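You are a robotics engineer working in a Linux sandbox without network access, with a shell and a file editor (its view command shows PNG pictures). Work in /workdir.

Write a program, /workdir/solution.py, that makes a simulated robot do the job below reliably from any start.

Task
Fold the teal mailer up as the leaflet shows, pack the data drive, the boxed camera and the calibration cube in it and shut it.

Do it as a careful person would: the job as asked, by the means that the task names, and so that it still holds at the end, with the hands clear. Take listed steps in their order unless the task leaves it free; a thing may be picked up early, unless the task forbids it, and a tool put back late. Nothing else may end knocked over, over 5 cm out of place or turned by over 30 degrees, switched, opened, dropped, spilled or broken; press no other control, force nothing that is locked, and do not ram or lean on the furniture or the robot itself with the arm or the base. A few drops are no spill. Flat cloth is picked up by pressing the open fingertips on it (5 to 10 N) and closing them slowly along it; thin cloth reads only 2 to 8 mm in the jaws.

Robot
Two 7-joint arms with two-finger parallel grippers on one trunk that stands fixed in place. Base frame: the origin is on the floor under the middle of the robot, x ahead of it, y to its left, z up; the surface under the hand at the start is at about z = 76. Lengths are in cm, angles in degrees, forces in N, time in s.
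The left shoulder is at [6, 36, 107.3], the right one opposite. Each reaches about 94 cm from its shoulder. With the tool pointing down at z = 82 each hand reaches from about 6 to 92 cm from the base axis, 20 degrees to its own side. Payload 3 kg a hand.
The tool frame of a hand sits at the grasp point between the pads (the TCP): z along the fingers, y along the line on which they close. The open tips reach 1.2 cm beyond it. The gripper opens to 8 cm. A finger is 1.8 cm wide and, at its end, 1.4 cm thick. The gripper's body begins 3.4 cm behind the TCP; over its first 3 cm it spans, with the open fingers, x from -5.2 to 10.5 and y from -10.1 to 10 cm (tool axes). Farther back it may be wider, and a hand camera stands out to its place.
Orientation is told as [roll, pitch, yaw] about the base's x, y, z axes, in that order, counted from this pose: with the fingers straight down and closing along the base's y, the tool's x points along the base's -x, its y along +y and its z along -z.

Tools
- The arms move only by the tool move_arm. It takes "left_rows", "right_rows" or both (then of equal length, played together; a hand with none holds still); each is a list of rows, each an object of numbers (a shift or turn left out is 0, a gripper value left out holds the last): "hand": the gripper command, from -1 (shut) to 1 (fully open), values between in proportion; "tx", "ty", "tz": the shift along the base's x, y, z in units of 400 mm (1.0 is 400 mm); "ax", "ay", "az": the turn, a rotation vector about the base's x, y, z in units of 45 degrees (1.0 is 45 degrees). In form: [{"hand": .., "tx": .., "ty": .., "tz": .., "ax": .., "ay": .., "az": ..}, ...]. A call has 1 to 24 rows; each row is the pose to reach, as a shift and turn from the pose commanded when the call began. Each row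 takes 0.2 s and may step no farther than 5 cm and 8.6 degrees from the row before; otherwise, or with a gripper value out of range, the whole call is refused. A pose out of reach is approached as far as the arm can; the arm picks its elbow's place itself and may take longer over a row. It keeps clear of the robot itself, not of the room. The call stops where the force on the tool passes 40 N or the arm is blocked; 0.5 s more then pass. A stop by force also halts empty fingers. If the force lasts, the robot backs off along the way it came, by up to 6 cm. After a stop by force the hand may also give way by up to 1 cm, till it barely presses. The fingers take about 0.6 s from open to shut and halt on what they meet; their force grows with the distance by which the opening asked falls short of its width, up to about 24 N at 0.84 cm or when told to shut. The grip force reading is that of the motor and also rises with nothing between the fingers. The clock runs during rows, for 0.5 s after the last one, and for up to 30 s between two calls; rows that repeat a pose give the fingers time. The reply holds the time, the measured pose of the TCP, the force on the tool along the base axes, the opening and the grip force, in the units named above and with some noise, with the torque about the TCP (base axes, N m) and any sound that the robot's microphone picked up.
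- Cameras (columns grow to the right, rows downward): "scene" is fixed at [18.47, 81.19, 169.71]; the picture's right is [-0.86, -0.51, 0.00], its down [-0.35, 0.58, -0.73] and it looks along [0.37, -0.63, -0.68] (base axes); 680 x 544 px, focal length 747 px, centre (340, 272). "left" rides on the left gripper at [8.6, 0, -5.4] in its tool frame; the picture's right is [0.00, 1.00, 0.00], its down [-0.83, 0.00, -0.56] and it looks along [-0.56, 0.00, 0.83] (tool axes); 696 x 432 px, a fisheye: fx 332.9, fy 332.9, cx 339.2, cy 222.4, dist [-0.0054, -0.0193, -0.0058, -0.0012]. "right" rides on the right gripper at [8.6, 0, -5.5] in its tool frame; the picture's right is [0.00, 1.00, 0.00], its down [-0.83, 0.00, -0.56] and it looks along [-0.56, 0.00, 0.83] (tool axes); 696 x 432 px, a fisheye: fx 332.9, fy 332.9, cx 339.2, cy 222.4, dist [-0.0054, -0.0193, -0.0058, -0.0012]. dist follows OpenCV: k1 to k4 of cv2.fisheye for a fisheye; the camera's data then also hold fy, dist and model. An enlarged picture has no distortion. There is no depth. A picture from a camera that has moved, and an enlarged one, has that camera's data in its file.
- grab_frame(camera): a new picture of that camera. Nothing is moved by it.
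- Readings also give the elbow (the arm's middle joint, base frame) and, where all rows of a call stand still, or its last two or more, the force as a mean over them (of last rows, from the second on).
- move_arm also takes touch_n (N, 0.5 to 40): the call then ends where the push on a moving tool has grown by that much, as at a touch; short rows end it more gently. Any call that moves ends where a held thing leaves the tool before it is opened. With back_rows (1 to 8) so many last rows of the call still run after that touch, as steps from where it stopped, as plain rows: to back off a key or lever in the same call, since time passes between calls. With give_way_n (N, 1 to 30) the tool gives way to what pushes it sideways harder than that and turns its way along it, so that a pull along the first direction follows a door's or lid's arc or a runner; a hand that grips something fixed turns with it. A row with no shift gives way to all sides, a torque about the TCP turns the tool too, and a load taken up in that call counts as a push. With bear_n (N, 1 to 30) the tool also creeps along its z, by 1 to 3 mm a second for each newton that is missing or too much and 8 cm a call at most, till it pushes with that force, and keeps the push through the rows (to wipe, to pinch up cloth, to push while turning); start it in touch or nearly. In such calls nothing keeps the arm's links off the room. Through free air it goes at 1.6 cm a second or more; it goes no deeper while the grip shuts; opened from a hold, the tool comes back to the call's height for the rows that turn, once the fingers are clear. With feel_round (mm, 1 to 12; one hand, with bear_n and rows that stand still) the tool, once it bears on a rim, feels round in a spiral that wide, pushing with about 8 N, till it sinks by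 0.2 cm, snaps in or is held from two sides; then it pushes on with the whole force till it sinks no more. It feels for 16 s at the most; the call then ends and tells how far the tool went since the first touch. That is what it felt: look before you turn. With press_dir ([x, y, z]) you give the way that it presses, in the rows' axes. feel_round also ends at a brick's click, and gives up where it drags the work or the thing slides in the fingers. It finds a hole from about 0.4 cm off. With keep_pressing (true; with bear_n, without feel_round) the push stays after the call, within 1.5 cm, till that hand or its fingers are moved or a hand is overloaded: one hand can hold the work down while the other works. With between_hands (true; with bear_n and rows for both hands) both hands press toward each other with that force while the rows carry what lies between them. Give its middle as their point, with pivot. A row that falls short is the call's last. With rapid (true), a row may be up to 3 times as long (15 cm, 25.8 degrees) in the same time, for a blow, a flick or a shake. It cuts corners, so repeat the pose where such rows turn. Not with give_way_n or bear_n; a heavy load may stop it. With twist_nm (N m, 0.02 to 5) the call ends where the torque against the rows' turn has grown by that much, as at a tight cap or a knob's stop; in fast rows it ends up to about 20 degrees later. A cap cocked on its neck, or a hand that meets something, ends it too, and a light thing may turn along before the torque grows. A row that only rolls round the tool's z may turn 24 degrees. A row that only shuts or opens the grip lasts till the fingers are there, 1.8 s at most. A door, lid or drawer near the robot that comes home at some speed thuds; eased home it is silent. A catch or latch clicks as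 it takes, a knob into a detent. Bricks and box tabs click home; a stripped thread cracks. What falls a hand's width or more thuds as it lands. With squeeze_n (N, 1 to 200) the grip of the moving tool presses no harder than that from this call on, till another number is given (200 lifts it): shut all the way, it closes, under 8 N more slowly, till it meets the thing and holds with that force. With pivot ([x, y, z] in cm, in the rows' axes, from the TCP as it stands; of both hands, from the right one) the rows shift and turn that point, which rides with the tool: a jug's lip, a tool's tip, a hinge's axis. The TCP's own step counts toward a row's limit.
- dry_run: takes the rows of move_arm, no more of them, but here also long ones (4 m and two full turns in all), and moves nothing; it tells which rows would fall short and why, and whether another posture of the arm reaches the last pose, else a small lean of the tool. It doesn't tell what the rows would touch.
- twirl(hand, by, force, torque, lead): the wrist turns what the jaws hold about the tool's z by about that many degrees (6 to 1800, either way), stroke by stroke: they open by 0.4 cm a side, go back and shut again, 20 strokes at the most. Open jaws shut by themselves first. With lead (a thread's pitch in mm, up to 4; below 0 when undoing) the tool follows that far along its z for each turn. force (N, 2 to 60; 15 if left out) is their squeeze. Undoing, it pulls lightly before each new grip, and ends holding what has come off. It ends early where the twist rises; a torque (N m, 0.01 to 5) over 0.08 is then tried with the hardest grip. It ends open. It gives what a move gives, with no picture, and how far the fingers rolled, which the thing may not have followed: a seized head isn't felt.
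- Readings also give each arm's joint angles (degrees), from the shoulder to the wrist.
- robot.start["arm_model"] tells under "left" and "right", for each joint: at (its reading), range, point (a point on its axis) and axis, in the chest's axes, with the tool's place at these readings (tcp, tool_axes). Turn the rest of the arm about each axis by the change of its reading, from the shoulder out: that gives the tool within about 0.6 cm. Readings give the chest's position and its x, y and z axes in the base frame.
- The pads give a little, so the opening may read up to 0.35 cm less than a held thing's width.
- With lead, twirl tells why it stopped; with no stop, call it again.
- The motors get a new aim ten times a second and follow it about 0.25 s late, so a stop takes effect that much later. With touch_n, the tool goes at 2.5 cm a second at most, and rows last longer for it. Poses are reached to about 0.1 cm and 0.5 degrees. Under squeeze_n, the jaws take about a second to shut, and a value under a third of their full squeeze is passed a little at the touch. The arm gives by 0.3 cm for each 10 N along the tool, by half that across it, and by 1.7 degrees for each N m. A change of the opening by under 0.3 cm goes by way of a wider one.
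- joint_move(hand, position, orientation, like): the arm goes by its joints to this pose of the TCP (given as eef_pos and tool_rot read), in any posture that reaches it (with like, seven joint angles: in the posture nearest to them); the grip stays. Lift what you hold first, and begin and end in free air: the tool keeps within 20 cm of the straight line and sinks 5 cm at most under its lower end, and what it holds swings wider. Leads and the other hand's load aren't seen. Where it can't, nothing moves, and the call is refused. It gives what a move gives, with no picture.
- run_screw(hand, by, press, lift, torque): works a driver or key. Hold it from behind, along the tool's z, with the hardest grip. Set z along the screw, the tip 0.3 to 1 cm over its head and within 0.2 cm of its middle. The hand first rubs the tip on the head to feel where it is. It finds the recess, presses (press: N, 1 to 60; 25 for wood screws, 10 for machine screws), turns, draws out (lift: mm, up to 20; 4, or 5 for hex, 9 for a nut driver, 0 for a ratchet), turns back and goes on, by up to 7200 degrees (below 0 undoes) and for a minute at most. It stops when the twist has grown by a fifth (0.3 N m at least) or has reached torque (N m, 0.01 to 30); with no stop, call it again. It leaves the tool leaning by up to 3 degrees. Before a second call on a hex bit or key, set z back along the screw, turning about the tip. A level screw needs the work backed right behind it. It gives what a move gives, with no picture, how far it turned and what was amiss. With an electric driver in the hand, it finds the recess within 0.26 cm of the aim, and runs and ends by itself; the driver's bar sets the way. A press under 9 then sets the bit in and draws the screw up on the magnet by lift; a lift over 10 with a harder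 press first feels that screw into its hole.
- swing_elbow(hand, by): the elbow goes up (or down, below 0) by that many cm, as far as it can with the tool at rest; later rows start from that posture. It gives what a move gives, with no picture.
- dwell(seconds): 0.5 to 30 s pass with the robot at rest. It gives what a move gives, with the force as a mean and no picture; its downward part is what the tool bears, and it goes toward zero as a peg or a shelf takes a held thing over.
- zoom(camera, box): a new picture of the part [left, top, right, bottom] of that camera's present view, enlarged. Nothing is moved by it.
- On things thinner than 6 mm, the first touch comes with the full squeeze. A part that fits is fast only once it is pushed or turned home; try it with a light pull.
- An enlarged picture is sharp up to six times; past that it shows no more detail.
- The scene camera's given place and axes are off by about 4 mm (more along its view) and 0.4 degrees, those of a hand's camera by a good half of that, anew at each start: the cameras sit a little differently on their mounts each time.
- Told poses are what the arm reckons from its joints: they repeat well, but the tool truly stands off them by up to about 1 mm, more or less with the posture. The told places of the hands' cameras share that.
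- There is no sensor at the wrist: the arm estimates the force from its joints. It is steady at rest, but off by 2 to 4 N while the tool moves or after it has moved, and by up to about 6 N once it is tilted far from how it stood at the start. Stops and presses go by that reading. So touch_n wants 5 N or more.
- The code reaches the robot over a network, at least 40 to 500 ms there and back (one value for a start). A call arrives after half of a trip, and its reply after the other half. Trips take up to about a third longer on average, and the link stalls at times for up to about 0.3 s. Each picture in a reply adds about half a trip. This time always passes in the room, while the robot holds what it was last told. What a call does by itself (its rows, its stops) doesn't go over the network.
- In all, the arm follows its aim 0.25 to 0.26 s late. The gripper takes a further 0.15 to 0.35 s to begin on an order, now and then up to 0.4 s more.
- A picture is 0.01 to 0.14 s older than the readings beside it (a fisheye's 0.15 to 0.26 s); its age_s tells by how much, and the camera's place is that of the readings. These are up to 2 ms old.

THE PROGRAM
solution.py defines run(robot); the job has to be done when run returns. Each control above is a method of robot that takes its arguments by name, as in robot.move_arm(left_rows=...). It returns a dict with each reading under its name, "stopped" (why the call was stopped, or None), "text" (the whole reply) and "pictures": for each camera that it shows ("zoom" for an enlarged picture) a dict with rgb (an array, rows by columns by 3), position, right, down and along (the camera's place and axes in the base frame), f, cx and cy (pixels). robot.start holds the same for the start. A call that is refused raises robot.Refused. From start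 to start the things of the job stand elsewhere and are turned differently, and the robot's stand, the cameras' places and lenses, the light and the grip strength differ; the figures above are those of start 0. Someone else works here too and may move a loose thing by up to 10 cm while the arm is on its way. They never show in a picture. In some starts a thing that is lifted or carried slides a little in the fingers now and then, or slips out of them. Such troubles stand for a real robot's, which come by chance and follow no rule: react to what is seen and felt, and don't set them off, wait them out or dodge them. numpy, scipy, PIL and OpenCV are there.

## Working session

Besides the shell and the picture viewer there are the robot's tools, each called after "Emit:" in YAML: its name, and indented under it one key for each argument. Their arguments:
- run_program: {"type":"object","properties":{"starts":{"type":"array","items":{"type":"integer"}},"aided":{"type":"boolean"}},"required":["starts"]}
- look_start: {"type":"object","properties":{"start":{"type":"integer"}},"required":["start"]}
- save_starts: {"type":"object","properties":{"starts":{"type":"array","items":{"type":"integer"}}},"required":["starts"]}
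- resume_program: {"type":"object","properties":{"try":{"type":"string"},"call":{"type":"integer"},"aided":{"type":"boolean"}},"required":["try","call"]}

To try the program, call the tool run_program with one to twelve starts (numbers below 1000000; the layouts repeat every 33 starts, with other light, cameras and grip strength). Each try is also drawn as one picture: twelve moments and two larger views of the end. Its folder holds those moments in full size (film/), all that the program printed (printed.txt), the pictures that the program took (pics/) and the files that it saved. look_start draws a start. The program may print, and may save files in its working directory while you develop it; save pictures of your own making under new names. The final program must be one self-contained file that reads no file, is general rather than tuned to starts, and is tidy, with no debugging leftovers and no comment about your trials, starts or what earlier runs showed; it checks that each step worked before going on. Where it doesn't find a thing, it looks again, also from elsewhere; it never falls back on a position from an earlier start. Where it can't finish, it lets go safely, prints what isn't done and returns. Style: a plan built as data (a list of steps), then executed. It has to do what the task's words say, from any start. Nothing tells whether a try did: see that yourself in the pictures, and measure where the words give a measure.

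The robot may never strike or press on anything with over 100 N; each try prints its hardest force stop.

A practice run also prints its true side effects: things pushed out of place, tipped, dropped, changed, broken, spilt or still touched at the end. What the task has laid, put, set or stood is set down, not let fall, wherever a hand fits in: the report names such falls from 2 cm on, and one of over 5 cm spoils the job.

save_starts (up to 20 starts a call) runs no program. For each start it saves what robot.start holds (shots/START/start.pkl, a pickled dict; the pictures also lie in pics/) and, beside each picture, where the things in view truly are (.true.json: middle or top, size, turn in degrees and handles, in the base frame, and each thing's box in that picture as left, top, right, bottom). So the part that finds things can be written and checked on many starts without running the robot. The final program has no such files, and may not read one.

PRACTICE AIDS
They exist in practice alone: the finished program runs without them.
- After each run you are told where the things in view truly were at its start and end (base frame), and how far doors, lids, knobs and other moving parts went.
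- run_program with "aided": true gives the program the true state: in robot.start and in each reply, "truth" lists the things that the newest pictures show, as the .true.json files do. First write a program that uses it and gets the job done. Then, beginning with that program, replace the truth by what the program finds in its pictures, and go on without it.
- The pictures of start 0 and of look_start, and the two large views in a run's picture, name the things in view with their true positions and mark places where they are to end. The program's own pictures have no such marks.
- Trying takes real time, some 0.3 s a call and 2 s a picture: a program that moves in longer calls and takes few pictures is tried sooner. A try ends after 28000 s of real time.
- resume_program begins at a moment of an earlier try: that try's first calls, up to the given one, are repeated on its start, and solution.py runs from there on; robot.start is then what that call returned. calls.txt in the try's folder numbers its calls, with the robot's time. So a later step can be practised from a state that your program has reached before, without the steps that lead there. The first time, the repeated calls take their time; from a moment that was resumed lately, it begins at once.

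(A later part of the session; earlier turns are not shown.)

```bash
cd /workdir/dev; ls -la; cat b.sh; cat p0_geo.py
```

```text
total 176
drwxr-xr-x 2 agent agent  4096 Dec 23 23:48 .
drwxr-xr-x 8 agent agent  4096 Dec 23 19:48 ..
-rw-r--r-- 1 agent agent  4212 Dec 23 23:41 aid.py
-rwxr-xr-x 1 agent agent   128 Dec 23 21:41 b.sh
-rw-r--r-- 1 agent agent   866 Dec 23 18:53 e1.py
-rw-r--r-- 1 agent agent  1356 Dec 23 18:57 e2.py
-rw-r--r-- 1 agent agent  1062 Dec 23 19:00 e3.py
-rw-r--r-- 1 agent agent  1693 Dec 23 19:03 e4.py
-rw-r--r-- 1 agent agent  1428 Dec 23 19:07 e4b.py
-rw-r--r-- 1 agent agent  1090 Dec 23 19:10 e5.py
-rw-r--r-- 1 agent agent  1696 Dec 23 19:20 e6.py
-rw-r--r-- 1 agent agent   684 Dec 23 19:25 e7.py
-rw-r--r-- 1 agent agent  1258 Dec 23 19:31 e8.py
-rw-r--r-- 1 agent agent  2248 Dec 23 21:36 emu.py
-rw-r--r-- 1 agent agent   534 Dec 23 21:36 k1.py
-rw-r--r-- 1 agent agent   951 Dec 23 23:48 k2.py
-rw-r--r-- 1 agent agent  2706 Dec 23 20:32 kin.py
-rw-r--r-- 1 agent agent   935 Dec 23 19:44 lay.py
-rw-r--r-- 1 agent agent  4390 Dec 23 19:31 lib0.py
-rw-r--r-- 1 agent agent  1434 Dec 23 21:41 model.py
-rw-r--r-- 1 agent agent   396 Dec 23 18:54 mont.py
-rw-r--r-- 1 agent agent  5156 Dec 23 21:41 p0_geo.py
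-rw-r--r-- 1 agent agent  9204 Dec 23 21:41 p1_arm.py
-rw-r--r-- 1 agent agent  1122 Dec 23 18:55 rect.py
-rw-r--r-- 1 agent agent 12354 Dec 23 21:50 s1.py
-rw-r--r-- 1 agent agent  5802 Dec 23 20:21 s1_old.py
-rw-r--r-- 1 agent agent  4321 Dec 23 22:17 s2.py
-rw-r--r-- 1 agent agent  5331 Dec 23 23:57 s3.py
-rw-r--r-- 1 agent agent   202 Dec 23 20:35 t1.py
-rw-r--r-- 1 agent agent   359 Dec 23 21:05 t2.py
-rw-r--r-- 1 agent agent   310 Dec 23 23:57 t3.py
-rw-r--r-- 1 agent agent  3712 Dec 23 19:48 view.py
-rw-r--r-- 1 agent agent  1005 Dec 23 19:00 xl.py
#!/bin/bash
cd /workdir/dev; cat p0_geo.py model.py p1_arm.py aid.py "$@" > ../solution.py; python -m py_compile ../solution.py
import math

import cv2
import numpy as np
from scipy import ndimage, optimize
from scipy.spatial.transform import Rotation

LEFT, RIGHT = 1, -1
NAME = {LEFT: "left", RIGHT: "right"}
TABLE = 76.0


class Trouble(Exception):
    """A step has not done what it should."""


# ---------------------------------------------------------------- geometry

def vec(*x):
    return np.array(x, float)


def sin(deg):
    return math.sin(math.radians(deg))


def cos(deg):
    return math.cos(math.radians(deg))


def shift(*xyz):
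    pose = np.eye(4)
    pose[:3, 3] = xyz
    return pose


def turn(axis, deg, about=(0, 0, 0)):
    pose = np.eye(4)
    pose[:3, :3] = Rotation.from_rotvec(np.multiply(axis, deg), degrees=True).as_matrix()
    pose[:3, 3] = about - pose[:3, :3] @ about
    return pose


def rx(deg):
    return turn((1, 0, 0), deg)


def ry(deg):
    return turn((0, 1, 0), deg)


def rz(deg):
    return turn((0, 0, 1), deg)


def apply(pose, points):
    return np.asarray(points, float) @ pose[:3, :3].T + pose[:3, 3]


def inv(pose):
    return np.linalg.inv(pose)


def rotvec(a, b):
    """The turn that takes pose a to pose b, in degrees about the base's axes."""
    return Rotation.from_matrix(b[:3, :3] @ a[:3, :3].T).as_rotvec(degrees=True)


def heading(pose):
    return math.degrees(math.atan2(pose[1, 0], pose[0, 0]))


def wrap(deg, period=360):
    return (deg + period / 2) % period - period / 2


def sweep(first, last, step):
    """Values from first (left out) to last, no farther apart than step."""
    return np.linspace(first, last, max(1, math.ceil(abs(last - first) / step)) + 1)[1:]


# ---------------------------------------------------------------- the mailer
# Mailer axes: origin on the table under the middle of the base, u towards the
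# lid, v to the left, w up.  Outlines are those of the flat blank, in cm.

CARD = 0.3
HINGE_U, HINGE_V = 5.65, 9.33        # creases round the base
WALL = 5.78                          # height of a wall above its crease
EAR_V, WING_V = 8.99, 8.16           # creases of the ears and the wings
LID_U, TUCK_U = 11.46, 22.4          # creases of the lid and the tuck
TOP_V, INNER_V, END_V = 15.13, 15.8, 21.4


def mirrored(half):
    return half + [(u, -v) for u, v in reversed(half)]


def make_panels():
    """name -> (parent, a point on the crease, the crease's axis, outline)"""
    notch = [(-11.43 + 1.05 * cos(a), 1.05 * sin(a)) for a in (15, 50, 90)]
    panels = {
        "base": (None, (0, 0), (0, 0, 0), mirrored([(-HINGE_U, HINGE_V), (HINGE_U, HINGE_V)])),
        "front": ("base", (-HINGE_U, 0), (0, 1, 0), mirrored(notch + [(-11.43, EAR_V), (-HINGE_U, EAR_V)])),
        "back": ("base", (HINGE_U, 0), (0, -1, 0), mirrored([(HINGE_U, EAR_V), (LID_U, EAR_V)])),
        "lid": ("back", (LID_U, 0), (0, -1, 0), mirrored([(LID_U, WING_V), (TUCK_U, WING_V)])),
        "tuck": ("lid", (TUCK_U, 0), (0, -1, 0),
                 mirrored([(TUCK_U, 7.7), (25.5, 7.7), (26.5, 7.43), (27.23, 6.7), (27.5, 5.7)])),
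    }
    ear = [(11.2, EAR_V), (11.05, 11.7), (9.6, 14.2), (6.3, 14.2), (5.95, 13.8), (5.95, EAR_V)]
    wing = [(21.6, WING_V), (20.0, 13.07), (16.4, 13.07), (14.2, 11.8), (12.7, 10.2), (11.8, 8.6), (11.8, WING_V)]
    for s in (LEFT, RIGHT):
        for name, parent, v, outline in (
                ("front ear", "front", EAR_V, [(-u, v) for u, v in ear]),
                ("back ear", "back", EAR_V, ear),
                ("wing", "lid", WING_V, wing),
                ("outer", "base", HINGE_V, [(-5.77, HINGE_V), (-5.77, TOP_V), (5.77, TOP_V), (5.77, HINGE_V)]),
                ("top", ("outer", s), TOP_V, [(-5.4, TOP_V), (-5.4, INNER_V), (5.4, INNER_V), (5.4, TOP_V)]),
                ("inner", ("top", s), INNER_V, [(-5.4, INNER_V), (-5.07, END_V), (5.07, END_V), (5.4, INNER_V)])):
            panels[name, s] = (parent, (0, s * v), (s, 0, 0), [(a, s * b) for a, b in outline])
    return panels


PANELS = make_panels()


def unfold(angles):
    """For each panel, the pose that carries it from the flat blank to its place at these crease angles."""
    poses = {}
    for name, (parent, point, axis, _) in PANELS.items():
        own = turn(axis, angles.get(name, 0.0), vec(*point, CARD / 2))
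        poses[name] = own if parent is None else poses[parent] @ own
    return poses


# ---------------------------------------------------------------- the hands

DOWN = np.diag([-1.0, 1.0, -1.0, 1.0])
TIP = 1.2            # from the grasp point to the fingertips
FINGER = 1.4         # a finger's thickness
HALF_PAD = 0.88      # half of a finger's width
OPEN = 8.0


def along_u(side, lean=0.0, tilt=0.0):
    """Jaws closing along u, camera outward; lean is outward, tilt is towards the lid."""
    return ry(tilt) @ rx(-side * lean) @ rz(-90 * side) @ DOWN


def along_v(side, lean=0.0, tilt=0.0, yaw=0.0):
    """Jaws closing along v, camera towards the robot unless turned by yaw."""
    return ry(tilt) @ rx(-side * lean) @ rz(yaw) @ DOWN


def put(attitude, point, own=(0, 0, TIP)):
    """The tool pose with this attitude that brings the tool's own point to the given point."""
    return shift(*point) @ attitude @ shift(*-vec(*own))
```

```bash
cd /workdir/dev; cat p1_arm.py; cat aid.py; head -c 600 model.py
```

```text
class Linkage:
    """The joints of one arm, to foresee the postures that a path takes it through."""

    SEEDS = [(*upper, wrist) for wrist in (-130, -20, 80) for upper in (
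        (45, 25, -25, 120, 35, 40), (20, 20, 0, 120, 0, 45), (-5, 30, 30, 120, -20, 45),
        (-25, 45, 55, 120, -45, 45), (-40, 70, 75, 115, -70, 60))]

    def __init__(self, model, chest):
        self.chest = vec(*chest)
        self.axes = np.array([a / np.linalg.norm(a) for a in np.array(model["axis"])])
        self.points, self.at = np.array(model["point"]), np.array(model["at"])
        self.low, self.high = np.array(model["range"]).T
        self.tool = shift(*model["tcp"])
        self.tool[:3, :3] = np.transpose(model["tool_axes"])

    def forward(self, joints):
        """The tool's pose, a point on each joint and each joint's axis."""
        pose, points, axes = shift(*self.chest), [], []
        for axis, point, angle in zip(self.axes, self.points, np.radians(joints - self.at)):
            points.append(pose[:3, :3] @ point + pose[:3, 3])
            axes.append(pose[:3, :3] @ axis)
            pose[:3, :3] = pose[:3, :3] @ cv2.Rodrigues(axis * angle)[0]
            pose[:3, 3] = points[-1] - pose[:3, :3] @ point
        return pose @ self.tool, np.array(points), np.array(axes)

    def follow(self, joints, goal, rounds=2):
        """The joints after the least motion that takes the tool to a goal near by."""
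        for _ in range(rounds):
            pose, points, axes = self.forward(joints)
            rates = np.vstack([np.cross(axes, pose[:3, 3] - points).T / 100, axes.T])
            miss = np.r_[(goal - pose)[:3, 3] / 100, cv2.Rodrigues(goal[:3, :3] @ pose[:3, :3].T)[0].ravel()]
            change = np.degrees(rates.T @ np.linalg.solve(rates @ rates.T + 1e-4 * np.eye(6), miss))
            joints = np.clip(joints + change * min(1, 20 / (abs(change).max() + 1e-9)), self.low, self.high)
        return joints

    def balls(self, joints):
        """Centres and radii of balls that fill the arm from the elbow on."""
        pose, points, _ = self.forward(joints)
        chain = [points[3], points[4], apply(pose, (0, 0, -22)), apply(pose, (0, 0, -13))]
        centres = np.vstack([np.linspace(a, b, n, endpoint=False) for a, b, n in zip(chain, chain[1:], (8, 2, 2))]
                            + [apply(pose, [(0, 0, -13), (0, -8, -7), (0, 0, -7), (0, 8, -7), (9, 0, -6)])])
        return centres, np.r_[[7.0] * 8, 6.0, 6.0, 5.5, 5.0, 4.5, 2.5, 2.5, 2.5, 2.0]

    def strain(self, joints, goal, other):
        """How near a posture is to each of the arm's limits: 0 is easy, 1 is at the limit."""
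        pose, points, _ = self.forward(joints)
        centres, radii = self.balls(joints)
        apart = np.linalg.norm(centres[:, None] - other[0], axis=2) - radii[:, None] - other[1]
        return np.maximum(0, vec(
            np.linalg.norm((goal - pose)[:3, 3]) * 4,
            1 - min((joints - self.low).min(), (self.high - joints).min()) / 20,
            1 - joints[5] / 25,
            1 - apart[:13].min() / 12,
            1 - (np.hypot(*points[3][:2]) - 20) / 15,
            1 - (centres[:12, 2] - radii[:12] - TABLE).min() / 6))

    def best_start(self, path, other, now):
        """The posture at the path's first pose from which the arm follows the path most easily."""
        trials = []
        for seed in [now] + self.SEEDS:
            start = self.follow(vec(*seed), path[0], 16)
            if any(abs(start - known).max() < 8 for _, known in trials):
                continue
            joints, worst = start, 0
            for pose in path:
                joints = self.follow(joints, pose)
                worst = np.maximum(worst, self.strain(joints, pose, other))
                if worst.max() > 3:
                    break
            trials.append(((worst ** 2).sum() + 0.001 * abs(start - now).max(), start))
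        return min(trials, key=lambda trial: trial[0])

class Arms:
    """Both arms: turns poses into rows and keeps track of what was last commanded."""

    def __init__(self, robot):
        self.robot = robot
        self.reading = robot.start
        self.aim = {side: self.pose(side) for side in NAME}
        self.gap = {side: min(OPEN, self.width(side)) for side in NAME}
        self.links = {side: Linkage(MODEL[NAME[side]], robot.start["chest position"]) for side in NAME}

    def pose(self, side):
        roll, pitch, yaw = self.reading[NAME[side] + "_tool_rot"]
        return shift(*self.reading[NAME[side] + "_eef_pos"]) @ rz(yaw) @ ry(pitch) @ rx(roll) @ DOWN

    def force(self, side):
        return vec(*self.reading[NAME[side] + "_contact_force"])

    def joints(self, side):
        return vec(*self.reading[NAME[side] + "_joint angles"])

    def heard(self, sound):
        return sum(line.count(sound) for line in self.reading["text"].splitlines() if line.startswith("heard"))

    def width(self, side):
        return self.reading[NAME[side] + "_grip_width"]

    def note(self, reply):
        self.reading = reply
        return reply

    @staticmethod
    def track(pose, gap, stops, step, swing):
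        """Rows (pose, opening) through the stops; a stop is a pose or a pair of pose and opening."""
        rows = []
        for stop in stops:
            goal, goal_gap = stop if isinstance(stop, tuple) else (stop, gap)
            move, spin = goal[:3, 3] - pose[:3, 3], rotvec(pose, goal)
            count = max(1, math.ceil(max(np.linalg.norm(move) / step, np.linalg.norm(spin) / swing) - 1e-6))
            for k in np.arange(1, count + 1) / count:
                rows.append((shift(*(k * move)) @ turn(spin, k, pose[:3, 3]) @ pose, goal_gap))
            pose, gap = goal, goal_gap
        return rows

    def play(self, paths, step=4.0, swing=8.0, **options):
        """Moves the hands through their stops; tells whether they got to the end unstopped."""
        tracks = {side: self.track(self.aim[side], self.gap[side], stops, step, swing) for side, stops in paths.items()}
        length = max(map(len, tracks.values()))
        for rows in tracks.values():
            rows += rows[-1:] * (length - len(rows))
        for first in range(0, length, 24):
            call = {}
            for side, rows in tracks.items():
                start, call[NAME[side] + "_rows"] = self.aim[side], []
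                for pose, gap in rows[first:first + 24]:
                    values = (*(pose[:3, 3] - start[:3, 3]) / 40, *rotvec(start, pose) / 45, gap / 4 - 1)
                    call[NAME[side] + "_rows"].append(
                        dict(zip(("tx", "ty", "tz", "ax", "ay", "az", "hand"), map(float, values))))
                    self.aim[side], self.gap[side] = pose, gap
            self.spy.pending = {side: [p for p, _ in rows[first:first + 24]] for side, rows in tracks.items()}  # DEV
            reply = self.note(self.robot.move_arm(**call, **options))
            short = any(np.linalg.norm((self.pose(side) - self.aim[side])[:3, 3])
                        > 0.8 + 0.04 * np.linalg.norm(self.force(side)) for side in paths)
            if reply["stopped"] or short or "bear_n" in options:
                for side in paths:
                    self.aim[side] = self.pose(side)
                if reply["stopped"] or "bear_n" not in options:
                    return False
        return True

    def move(self, side, *stops, **options):
        self.move_both({side: stops}, **options)

    def move_both(self, paths, **options):
        if not self.play(paths, **options):
            reasons = [line for line in self.reading["text"].splitlines() if "reach" in line]
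            raise Trouble(self.reading["stopped"] or " ".join(reasons) or "an arm did not get where it was sent")

    def touch(self, side, goal, force=6.0, step=0.3):
        """Goes towards the goal till the hand meets something; tells whether it did."""
        self.play({side: [goal]}, step=step, touch_n=force)
        return bool(self.reading["stopped"])

    def bear(self, side, force, **options):
        """Presses down and keeps doing so."""
        self.play({side: [self.aim[side]] * 3}, bear_n=force, keep_pressing=True, press_dir=[0, 0, -1], **options)

    def jaws(self, side, gap, **options):
        self.move(side, (self.aim[side], gap), **options)
        return self.width(side)

    def prepare(self, side, start, stops):
        """Goes through free air to the start, in the posture that suits the stops to come."""
        path = [start] + [pose for pose, _ in self.track(start, 0, stops, 6, 12)]
        cost, joints = self.links[side].best_start(path, self.links[-side].balls(self.joints(-side)), self.joints(side))
        angles = Rotation.from_matrix((start @ inv(DOWN))[:3, :3]).as_euler("xyz", degrees=True)
        self.spy.plan = (cost, joints)  # DEV
        self.note(self.robot.joint_move(hand=NAME[side], position=start[:3, 3].tolist(),
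                                        orientation=angles.tolist(), like=joints.tolist()))
        self.aim[side] = self.pose(side)
        if self.reading["stopped"]:
            raise Trouble(self.reading["stopped"])

    def wait(self, seconds):
        self.note(self.robot.dwell(seconds=seconds))


import pickle
np.set_printoptions(precision=2, suppress=True, linewidth=170)
TN = {'front': 'front wall', 'back': 'back wall', 'lid': 'lid', 'tuck': 'tuck'}
for _s in (1, -1):
    for _k, _n in (('front ear', 'front ear'), ('back ear', 'back ear'), ('wing', 'lid wing'), ('outer', 'outer wall'), ('top', 'wall top'), ('inner', 'inner wall')):
        TN[_k, _s] = NAME[_s] + ' ' + _n
SHORT = {k: (k[0].upper() if isinstance(k, str) else 'LR'[k[1] < 0] + ''.join(w[0] for w in k[0].split())) for k in TN}
SHORT['lid'] = 'Lid'
PIV = {'front ear': -8.62, 'back ear': 8.62, 'wing': 16.78}
class Aid:
    """dev only: truth bookkeeping"""
    def __init__(s, arms):
        s.arms = arms; s.T = {}; s.ang = {}; s.snaps = []; s.frame = np.eye(4); s.seen = []; s.n = 0; s.pending = None; s.tag = ''
        s.log = [(None, {h: (vec(*arms.reading[NAME[h] + '_joint angles']), vec(*arms.reading[NAME[h] + '_elbow'])) for h in NAME}, s.frame, '')]
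        arms.spy = s
        old = arms.note
        def note(r):
            s.take(r); s.n += 1
            s.log.append((s.pending, {h: (vec(*r[NAME[h] + '_joint angles']), vec(*r[NAME[h] + '_elbow'])) for h in NAME}, s.frame, s.tag)); s.pending = None
            if r.get('stopped') and 'as was asked' not in r['stopped']: print('STOP', r['stopped'][:160])
            for l in r['text'].split('\n'):
                if any(w in l.lower() for w in ('sound', 'click', 'heard', 'thud', 'left the')): print('  SND', s.n, l[:120])
            return old(r)
        arms.note = note; s.take(arms.robot.start)
    def take(s, r):
        if 'truth' not in r: return
        s.seen = {t['name']: t for t in r['truth']}; s.T.update(s.seen)
        for k, n in TN.items():
            for t in r['truth']:
                if t['name'] == 'teal mailer ' + n or (k == 'tuck' and 'tuck' in t['name']): s.ang[k] = t.get('now', 0); s.seen[k] = t
    def fit(s):
        if 'teal mailer' not in s.seen: return s.frame
        m = s.T['teal mailer']; P = unfold(s.ang); a = []; b = []
        for k, (par, pt, ax, _) in PANELS.items():
            if k in s.seen and (par == 'base' or par in s.seen and abs(s.ang.get(par, 0)) < 0.3 and abs(P[par][2, 2] - 1) < 1e-4 and s.seen[k]['pivot'][2] < 76.5):
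                a.append((PIV.get(k[0], pt[0]), pt[1])); b.append(s.seen[k]['pivot'][:2])
        yaw = m['yaw'] + 90; c = vec(*m['centre'][:2])
        if 'front' in s.seen or 'back' in s.seen or len(a) >= 2:
            if len(a) >= 2:
                a = np.array(a); b = np.array(b); da = a - a.mean(0); db = b - b.mean(0)
                yaw = math.degrees(math.atan2((da[:, 0] * db[:, 1] - da[:, 1] * db[:, 0]).sum(), (da * db).sum()))
            c = np.mean(b, 0) - rz(yaw)[:2, :2] @ np.mean(a, 0)
        s.frame = shift(*c, 76.0) @ rz(yaw)
        return s.frame
    def st(s, tag, *sides, frame=None):
        F = s.fit(); G = F if frame is None else frame; out = f'#{s.n} ' + tag
        for h in sides:
            out += f" {'LR'[h<0]}{apply(inv(G), s.arms.pose(h)[:3,3])} F{(G[:3,:3].T@s.arms.force(h)).round(0)} g{s.arms.width(h):.1f} e{s.arms.reading[NAME[h] + '_elbow'][1]:.0f}"
        out += ' | ' + ' '.join(f"{SHORT[k]}{'=' if k in s.seen else '?'}{s.ang[k]:.0f}" for k in TN if abs(s.ang.get(k, 0)) > 2.4 and not ('ear' in k[0] and 84 < s.ang[k] < 97) and not (k[0] in ('outer', 'top', 'inner') and s.ang.get(('top', k[1]), 0) > 80 and 268 < sum(s.ang.get((n, k[1]), 0) for n in ('outer', 'top', 'inner')) < 269.5))
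        if frame is not None and 'teal mailer' in s.seen:
            d = inv(frame) @ F; out += f" | d{d[0,3]:.2f},{d[1,3]:.2f},{heading(d):.1f}"
        t = s.seen.get('teal mailer', {}).get('tilt')
        if t: out += f' tilt{t}'
        snd = [l for l in s.arms.reading['text'].split('\n') if 'sound' in l.lower() or 'click' in l.lower()]
        print(out)
        s.snaps.append((tag, F, dict(s.ang), {h: (s.arms.pose(h), s.arms.width(h)) for h in NAME}, {k: v for k, v in s.T.items() if 'foot_top_z' in v}))
        s.tag = tag; pickle.dump(s.snaps, open('snaps.pkl', 'wb')); pickle.dump(s.log, open('log.pkl', 'wb'))

    def peek(s, cam):
        r = s.arms.robot.grab_frame(camera=cam); s.take(r); s.n += 1; return r['pictures'][cam]

MODEL = {'left': {'at': [18.7, 14.19, 5.18, 110.44, -1.58, 55.45, 24.61], 'range': [[-164.0, 164.0], [-99.0, 99.0], [-164.0, 164.0], [6.0, 174.0], [-164.0, 164.0], [-33.0, 179.0], [-209.0, 119.0]], 'point': [[6.0, 36.0, 0.0], [6.0, 36.0, 0.0], [13.34, 33.52, 30.64], [20.64, 30.26, 28.62], [53.74, 15.35, 13.63], [53.74, 15.35, 13.63], [61.74, 11.69, 2.93]], 'axis': [[0.0, 0.0, -1.0], [0.3207, 0.9472, 0.0], [-0.2321, 0.0786, -0.9695], [0.4023, 0.9153, -0.0221], [-0.7488, 0.3428, 0.5673], [0.4166, 0.9091, 0.0006], [0.0, -0.0006, 1.0]], 'slides': [False, False, False, False, False, False, False],
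```

```bash
cd /workdir/dev; cat s1.py; cat t1.py t2.py t3.py
```

```text
class Job:
    def __init__(self, robot):
        self.arms = Arms(robot); self.aid = Aid(self.arms); self.frame = self.aid.fit()
    def st(self, tag, *sides): self.aid.st(tag, *sides, frame=self.frame)
    def look(self): self.frame = self.aid.fit() if "teal mailer" in self.aid.seen else self.frame
    def ang(self, k): return self.aid.ang.get(k, 0)
    def world(self, stops):
        return [(self.frame @ s[0], s[1]) if isinstance(s, tuple) else self.frame @ s for s in stops]
    def go(self, side, *stops, **kw): self.arms.move(side, *self.world(stops), **kw)
    def go2(self, paths, **kw): self.arms.move_both({s: self.world(p) for s, p in paths.items()}, **kw)
    def at(self, side): return inv(self.frame) @ self.arms.aim[side]
    def touch(self, side, *d, **kw): return self.arms.touch(side, self.frame @ shift(*d) @ self.at(side), **kw)
    def press(self, side, attitude, u, v, force=20):
        low = HALF_PAD * abs(attitude[2, 0])
        self.go(side, put(attitude, (u, v, CARD + low + 0.8)))
        if not self.touch(side, 0, 0, -1.4, force=8): raise Trouble('no card under the hand')
        self.arms.bear(side, force)
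    def lift(self, side, dz=4.0):
        self.arms.aim[side] = self.arms.pose(side)
        self.arms.play({side: [shift(0, 0, min(dz, 2)) @ self.arms.aim[side]]}, step=1)
        self.arms.aim[side] = self.arms.pose(side)
        if dz > 2: self.arms.move(side, shift(0, 0, dz - 2) @ self.arms.aim[side])

    def lowest(self, side, pose=None):
        pose = inv(self.frame) @ self.arms.pose(side) if pose is None else pose
        reach = self.arms.gap[side] / 2 + FINGER
        return min(apply(pose, (x, y, TIP))[2] for x in (-HALF_PAD, HALF_PAD) for y in (-reach, reach))

    def lift_flap(self, side, att, edge, inward, radius, force, last, inset=3.0, gap=0.0):
        """Lifts a flap that lies flat by friction on its cut edge."""
        s = side
        corners = [att[:3, :3] @ vec(x, y, TIP) for x in (-HALF_PAD, HALF_PAD) for y in (-gap / 2 - FINGER, gap / 2 + FINGER)]
        lead = max(c @ inward for c in corners); low = min(c[2] for c in corners)
        spot = lambda d, w: shift(*(edge + (d - lead) * inward + vec(0, 0, w - low))) @ att
        self.go(s, (spot(inset, 6), gap), spot(inset, 0.8))
        if not self.touch(s, 0, 0, -1.0, force=6, step=0.15): raise Trouble('no card')
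        floor = self.lowest(s) - CARD
        w = floor + 0.09
        self.go(s, spot(inset, 1.2), spot(-0.7, 1.2), spot(-0.7, w + 0.3), step=2)
        d, base, log = -0.5, None, ''
        while True:
            self.go(s, *[spot(d, w)] * 3)
            push = -inward @ self.frame[:3, :3].T @ self.arms.force(s)
            base = push if base is None else base
            clear = self.lowest(s) - floor
            log += f' [{d:.1f} {push:.1f} {clear:.2f}]'
            if push - base > force - 3: break
            w += 0.4 * (0.08 - clear)
            d += 0.2
            if d > 1.5: raise Trouble('missed the edge')
        d += (force - push + base) / 14
        print('edge', log)
        arc = lambda a, r=radius: spot(d + radius - (r - 0.3 * sin(a)) * cos(a), w + (r - 0.3 * sin(a)) * sin(a))
        step = 60 / radius
        self.go(s, arc(0), arc(0), *[arc(a) for a in sweep(0, 20, step)]); self.st('a20', s, -s)
        self.go(s, *[arc(a) for a in sweep(20, last, step)]); self.st('last', s, -s)
        return arc

    def reach(self, side, pose):
        pose = self.frame @ pose; z = pose[:3, 2]
        d = pose[:3, 3] - 20.7 * z - vec(6, 36 * side, 107.3); r = d - (d @ z) * z
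        return 71.8 - np.linalg.norm(d - 8.8 * r / np.linalg.norm(r))

    def park(self, side):
        return put(along_u(side, 10), (-2, side * 27, 22))

    def tip_base(self):
        s = LEFT if self.reach(RIGHT, put(along_u(RIGHT, 25), (14.2, -4, 0.6))) > 1.5 else RIGHT
        self.near = s
        v, R = s * 2.8, 11.43 + HINGE_U
        lean = 15 if s == LEFT else 22
        att = along_u(s, lean); hold = along_u(-s, 25)
        self.go2({s: [(put(att, (-12, s * 16, 16)), 0.0)], -s: [(put(hold, (12, -s * 10, 14)), OPEN)]})
        self.press(-s, hold, 14.2, -s * (3 if s == LEFT else 5), 18); self.st('hold', -s)
        arc = self.lift_flap(s, att, vec(-11.43, v, 0), vec(1, 0, 0), R, 7, 60)
        self.go(s, arc(59, R + 1.5), step=1); self.st('rel', s)
        hinge = vec(HINGE_U, 0, CARD / 2); top = 66
        def hook(b, gap=OPEN):
            return put(along_u(s, lean, -24), apply(turn((0, 1, 0), b, hinge), (-11.43, v, 0)), (0, -s * gap / 2, TIP - 2.2))
        self.go(s, (shift(-3, 0, 4) @ hook(45), OPEN), shift(-2.5, 0, 4) @ hook(12), shift(-1, 0, 0) @ hook(12), hook(12), step=2); self.st('hook', s)
        self.go(s, *[hook(b) for b in sweep(12, top, 4)]); self.st('top', s, -s)
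        self.go(s, *[(hook(top, g), g) for g in sweep(OPEN, 1.0, 0.5)], (hook(top, 0.3), 0.0))
        self.arms.jaws(s, 0); self.st('pinch', s)
        def carry(b, f):
            """Base at b, front wall folded by f."""
            return turn((0, 1, 0), b, hinge) @ turn((0, 1, 0), f, vec(-HINGE_U, 0, CARD / 2)) @ turn((0, 1, 0), -top, hinge) @ hook(top, 0.3)
        self.arms.wait(8)
        self.go(s, *[carry(b, (top - b) * 1.4) for b in sweep(top, top - 20, 3)]); self.st('mid', s)
        self.lift(-s, 2); self.go(-s, put(hold, (14, -s * 18, 12)), self.park(-s)); self.st('off', s)
        self.go(s, *[carry(b, 90 - b * 62 / (top - 20)) for b in sweep(top - 20, 0, 3)]); self.st('b0', s)

    def drag(self, goal):
        s = self.near
        grip = shift(0, 0, 0.3) @ self.at(s); self.frame = goal
        self.go(s, grip, step=1.0, swing=2.5); self.st('drag', s)
        self.go(s, shift(0, 0, -0.3) @ grip)
        self.arms.jaws(s, 8); self.lift(s, 8); self.go2({s: [self.park(s)], -s: [self.park(-s)]}); self.st('free')

    def hold_chain(self, side):
        att = along_u(side, 8)
        self.go(side, (put(att, (0, side * 19, 14)), OPEN)); self.press(side, att, 0, side * 18.2, 20); self.st('hold', side)

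    def push_pose(self, s, end, radius, v, a, tilt=0.0, inset=1.9):
        """Open jaws along u whose trailing finger bears from outside on the front (end -1) or back wall at angle a."""
        r, drop = (radius, 1.9) if a < 90 else (radius - inset, 0.0)
        point = (end * (HINGE_U + r * cos(a) + 0.15 * sin(a)), v, 0.15 + r * sin(a) - 0.15 * cos(a) - drop)
        return put(along_u(s, 8, tilt), point, (0, end * s * OPEN / 2, TIP))

    def front_wall(self):
        s = LEFT
        def at(a):
            r = np.interp(a, (90, 120, 160), (4.3, 5.2, 3.2))
            return self.push_pose(s, -1, WALL, -3.5, a, inset=WALL - r)
        self.go(s, (shift(0, 0, 7) @ at(30), OPEN), at(30), step=3)
        self.go(s, *[at(a) for a in sweep(30, 126, 6)]); self.st('f126', s, -s)
        self.go(s, *[at(a) for a in sweep(126, 159, 4)]); self.st('f159', s, -s)
        self.arms.wait(8)
        self.go(s, *[at(a) for a in sweep(159, 70, 8)]); self.lift(s, 5); self.st('rel', s)

    def back_wall(self):
        s, R = LEFT, 21.85
        at = lambda a, inset=1.9: self.push_pose(s, 1, R, -1, a, np.interp(a, (112, 142, 160), (0, 38, 20)), inset)
        self.go(s, put(along_u(s, 8), (5, 3, 20)), shift(0, 0, 8) @ at(20), at(20), step=3)
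        out = [at(a) for a in sweep(20, 142, 4)]
        slide = [at(142, x) for x in sweep(1.9, R - 4.4, 1.2)]
        press = [at(a, R - 4.4) for a in sweep(142, 156, 2)]
        self.go(s, *out); self.st('b142', s)
        self.go(s, *slide); self.st('slid', s, -s)
        self.go(s, *press); self.st('press', s, -s)
        self.arms.wait(8)
        self.go(s, *(out[12:] + slide + press)[::-1]); self.lift(s, 5); self.st('rel', s)
        self.go(s, put(along_u(s), (8, 14, 28)), self.park(s))

    def ear(self, s, end, last=160):
        """end: -1 front, 1 back"""
        wall = 'back' if end > 0 else 'front'
        hinge = apply(unfold({wall: min(90, self.ang(wall) + 3)})[wall], (end * (HINGE_U + (3.3 if end > 0 else 1)), s * EAR_V, CARD / 2))
        hinge[2] = 0
        def at(a):
            out, normal = vec(-end * sin(a), s * cos(a), 0), vec(end * cos(a), s * sin(a), 0)
            if end > 0:
                past = np.interp(a, (90, 125), (0, 1))
                att = rz(s * min(a, 90)) @ along_u(s, np.interp(a, (0, 90, 150), (18, 20, 22)))
                return put(att, hinge + (3.0 + 1.3 * past) * out + 0.15 * normal + vec(0, 0, 3.0), (-HALF_PAD, s * OPEN / 2, TIP)), OPEN
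            corner = np.interp(a, (80, 100), (-HALF_PAD, HALF_PAD))
            return put(along_v(s, 18), hinge + np.interp(a, (0, 80, 100, 130), (3.6, 4.6, 3.4, 4.3)) * out + 0.15 * normal + vec(0, 0, 1.6), (corner, -s * FINGER, TIP)), 0.0
        first = min(0, self.ang((wall + ' ear', s))) - 16
        p, g = at(first)
        self.go(s, (shift(0, s * 3, 7) @ p, g))
        self.go(s, shift(0, s * 3, 0) @ p, p, step=3)
        for a, b in ((first, 60), (60, 110), (110, last)):
            self.go(s, *[at(x) for x in sweep(a, b, 6)]); self.st(f'e{b}', s)
        self.arms.wait(5)
        self.go(s, *[at(x) for x in sweep(last, 110, 10)])
        self.go(s, shift(-1 if end > 0 else 0, 0, 7) @ self.at(s))
        self.go(s, put(along_v(s), (-4, s * 16, 14))); self.st('rel')

    def restore(self, s):
        at = lambda a: self.push_pose(s, 1, 21.85, s * 1.0, a)
        first = self.ang('back') - 9
        self.go(s, (self.park(s), OPEN), put(along_u(s, 8), (8, s * 14, 30)), shift(0, 0, 7) @ at(first), at(first))
        self.go(s, *[at(a) for a in sweep(first, 98, 4)]); self.st('r98', s)
        self.go(s, *[at(a) for a in sweep(98, 80, 4)]); self.lift(s, 5)
        self.go(s, put(along_u(s), (8, s * 14, 28)), self.park(s)); self.st('restored')

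    def unhold(self, s):
        self.lift(s, 10); self.go(s, self.park(s))

    def ears(self):
        for s in (LEFT, RIGHT):
            if s == RIGHT: self.unhold(RIGHT); self.go(LEFT, self.park(LEFT)); self.look(); self.hold_chain(LEFT)
            self.look(); self.ear(s, 1); self.look(); self.ear(s, -1)
        self.restore(RIGHT); self.unhold(LEFT)

    def side_wall(self, s):
        self.look()
        grip = put(along_u(-s, 15, -1.5), (-HINGE_U - 0.1, -s * 7.0, 3.3))
        self.go(-s, (shift(0, 0, 7) @ grip, 4.0), grip); self.arms.jaws(-s, 0); self.st('grip', -s)
        u = -1.0; att = along_v(s, 0, -5)
        self.go(s, (put(along_v(s), (u, s * 24, 14)), 0.0))
        arc = self.lift_flap(s, att, vec(u, s * END_V, 0), vec(0, -s, 0), END_V - HINGE_V, 5.5, 46)
        self.go(s, shift(0, s * 4.0, 0) @ arc(46), step=2); self.st('rel', s)
        def outer(a, gap):
            r = 12.0; lag = np.interp(a, (3, 25, 60, 76), (0.5, 0.8, 1.1, 1.9))
            return put(att, (u, s * (HINGE_V + r * cos(a) + 0.15 * sin(a)), 0.15 + r * sin(a) - lag), (0, -s * (gap / 2 + FINGER), TIP))
        self.go(s, shift(0, s * 0.8, 4) @ outer(3, 0), shift(0, s * 0.8, 0) @ outer(3, 0), outer(3, 0), step=2); self.st('low', s)
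        self.go(s, *[outer(a, 0) for a in sweep(3, 62, 4)]); self.st('o62', s)
        gap = 5.2
        self.arms.jaws(s, gap); self.st('open', s)
        self.go(s, *[outer(a, gap) for a in sweep(74, 90, 5)]); self.st('up', s)
        def over(a):
            r = np.interp(a, (0, 70, 90), (4.3, 5.2, 6.0))
            return put(att, (u, s * (HINGE_V - r * sin(a) + 0.15 * cos(a)), 5.95 + r * cos(a) + 0.15 * sin(a)), (0, -s * (gap / 2 + FINGER), TIP))
        self.go(s, *[over(a) for a in sweep(0, 90, 6)]); self.st('over', s)
        def down(a):
            r = np.interp(a, (0, 45, 70, 90), (3.95, 4.3, 3.5, 3.0)); v = 8.66 - r * cos(a) - 0.15 * sin(a); g = 9.48 + 0.3 * cos(a) - v
            return put(att, (u, s * v, 5.95 - r * sin(a) + 0.15 * cos(a)), (0, -s * g / 2, TIP)), g
        for a, b in ((0, 45), (45, 70), (70, 90)):
            self.go(s, *[down(x) for x in sweep(a, b, 5)]); self.st(f'd{b}', s)
        self.arms.jaws(s, 0); self.st('shut', s)
        self.touch(s, 0, 0, -0.8, force=8, step=0.1); self.st('seat', s)
        self.arms.jaws(s, 3); self.lift(s, 5); self.st('rel', s)
        self.go(s, (put(along_v(s), (0.5, s * 9.0, 7)), 0.0)); self.touch(s, 0, 0, -1.5, force=12); self.st('top', s)
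        self.lift(s, 5); self.st('rel', s)
        self.arms.jaws(-s, 4); self.lift(-s, 8)
        self.go2({s: [self.park(s)], -s: [self.park(-s)]}); self.st('done')
def run(robot):
    j = Job(robot)
    try:
        j.tip_base(); j.drag(shift(53, 7, 76)); j.walls()
    except (Trouble, robot.Refused) as e: print('TROUBLE', str(e)[-250:]); j.st('end', LEFT, RIGHT)
def run(robot):
    j = Job(robot)
    try:
        j.frame = shift(55.4, 7.3, 76) @ rz(-0.6); j.aid.ang.update({'front': 78, 'back': 75})
        j.arms.bear(LEFT, 20); j.look(); j.restore(RIGHT); j.unhold(LEFT)
        j.side_wall(LEFT); j.side_wall(RIGHT)
    except (Trouble, robot.Refused) as e: print('TROUBLE', str(e)[-250:]); j.st('end', LEFT, RIGHT)
def run(robot):
    j = Job(robot); j.frame = shift(55.5, 7.1, 76) @ rz(-1.3); j.aid.ang.update({'front': 89, 'back': 86, 'lid': 1, 'tuck': 39})
    try:
        j.arms.bear(LEFT, 22); j.look(); j.close(RIGHT)
    except (Trouble, robot.Refused) as e: print('TROUBLE', str(e)[-250:]); j.st('end', LEFT, RIGHT)
```

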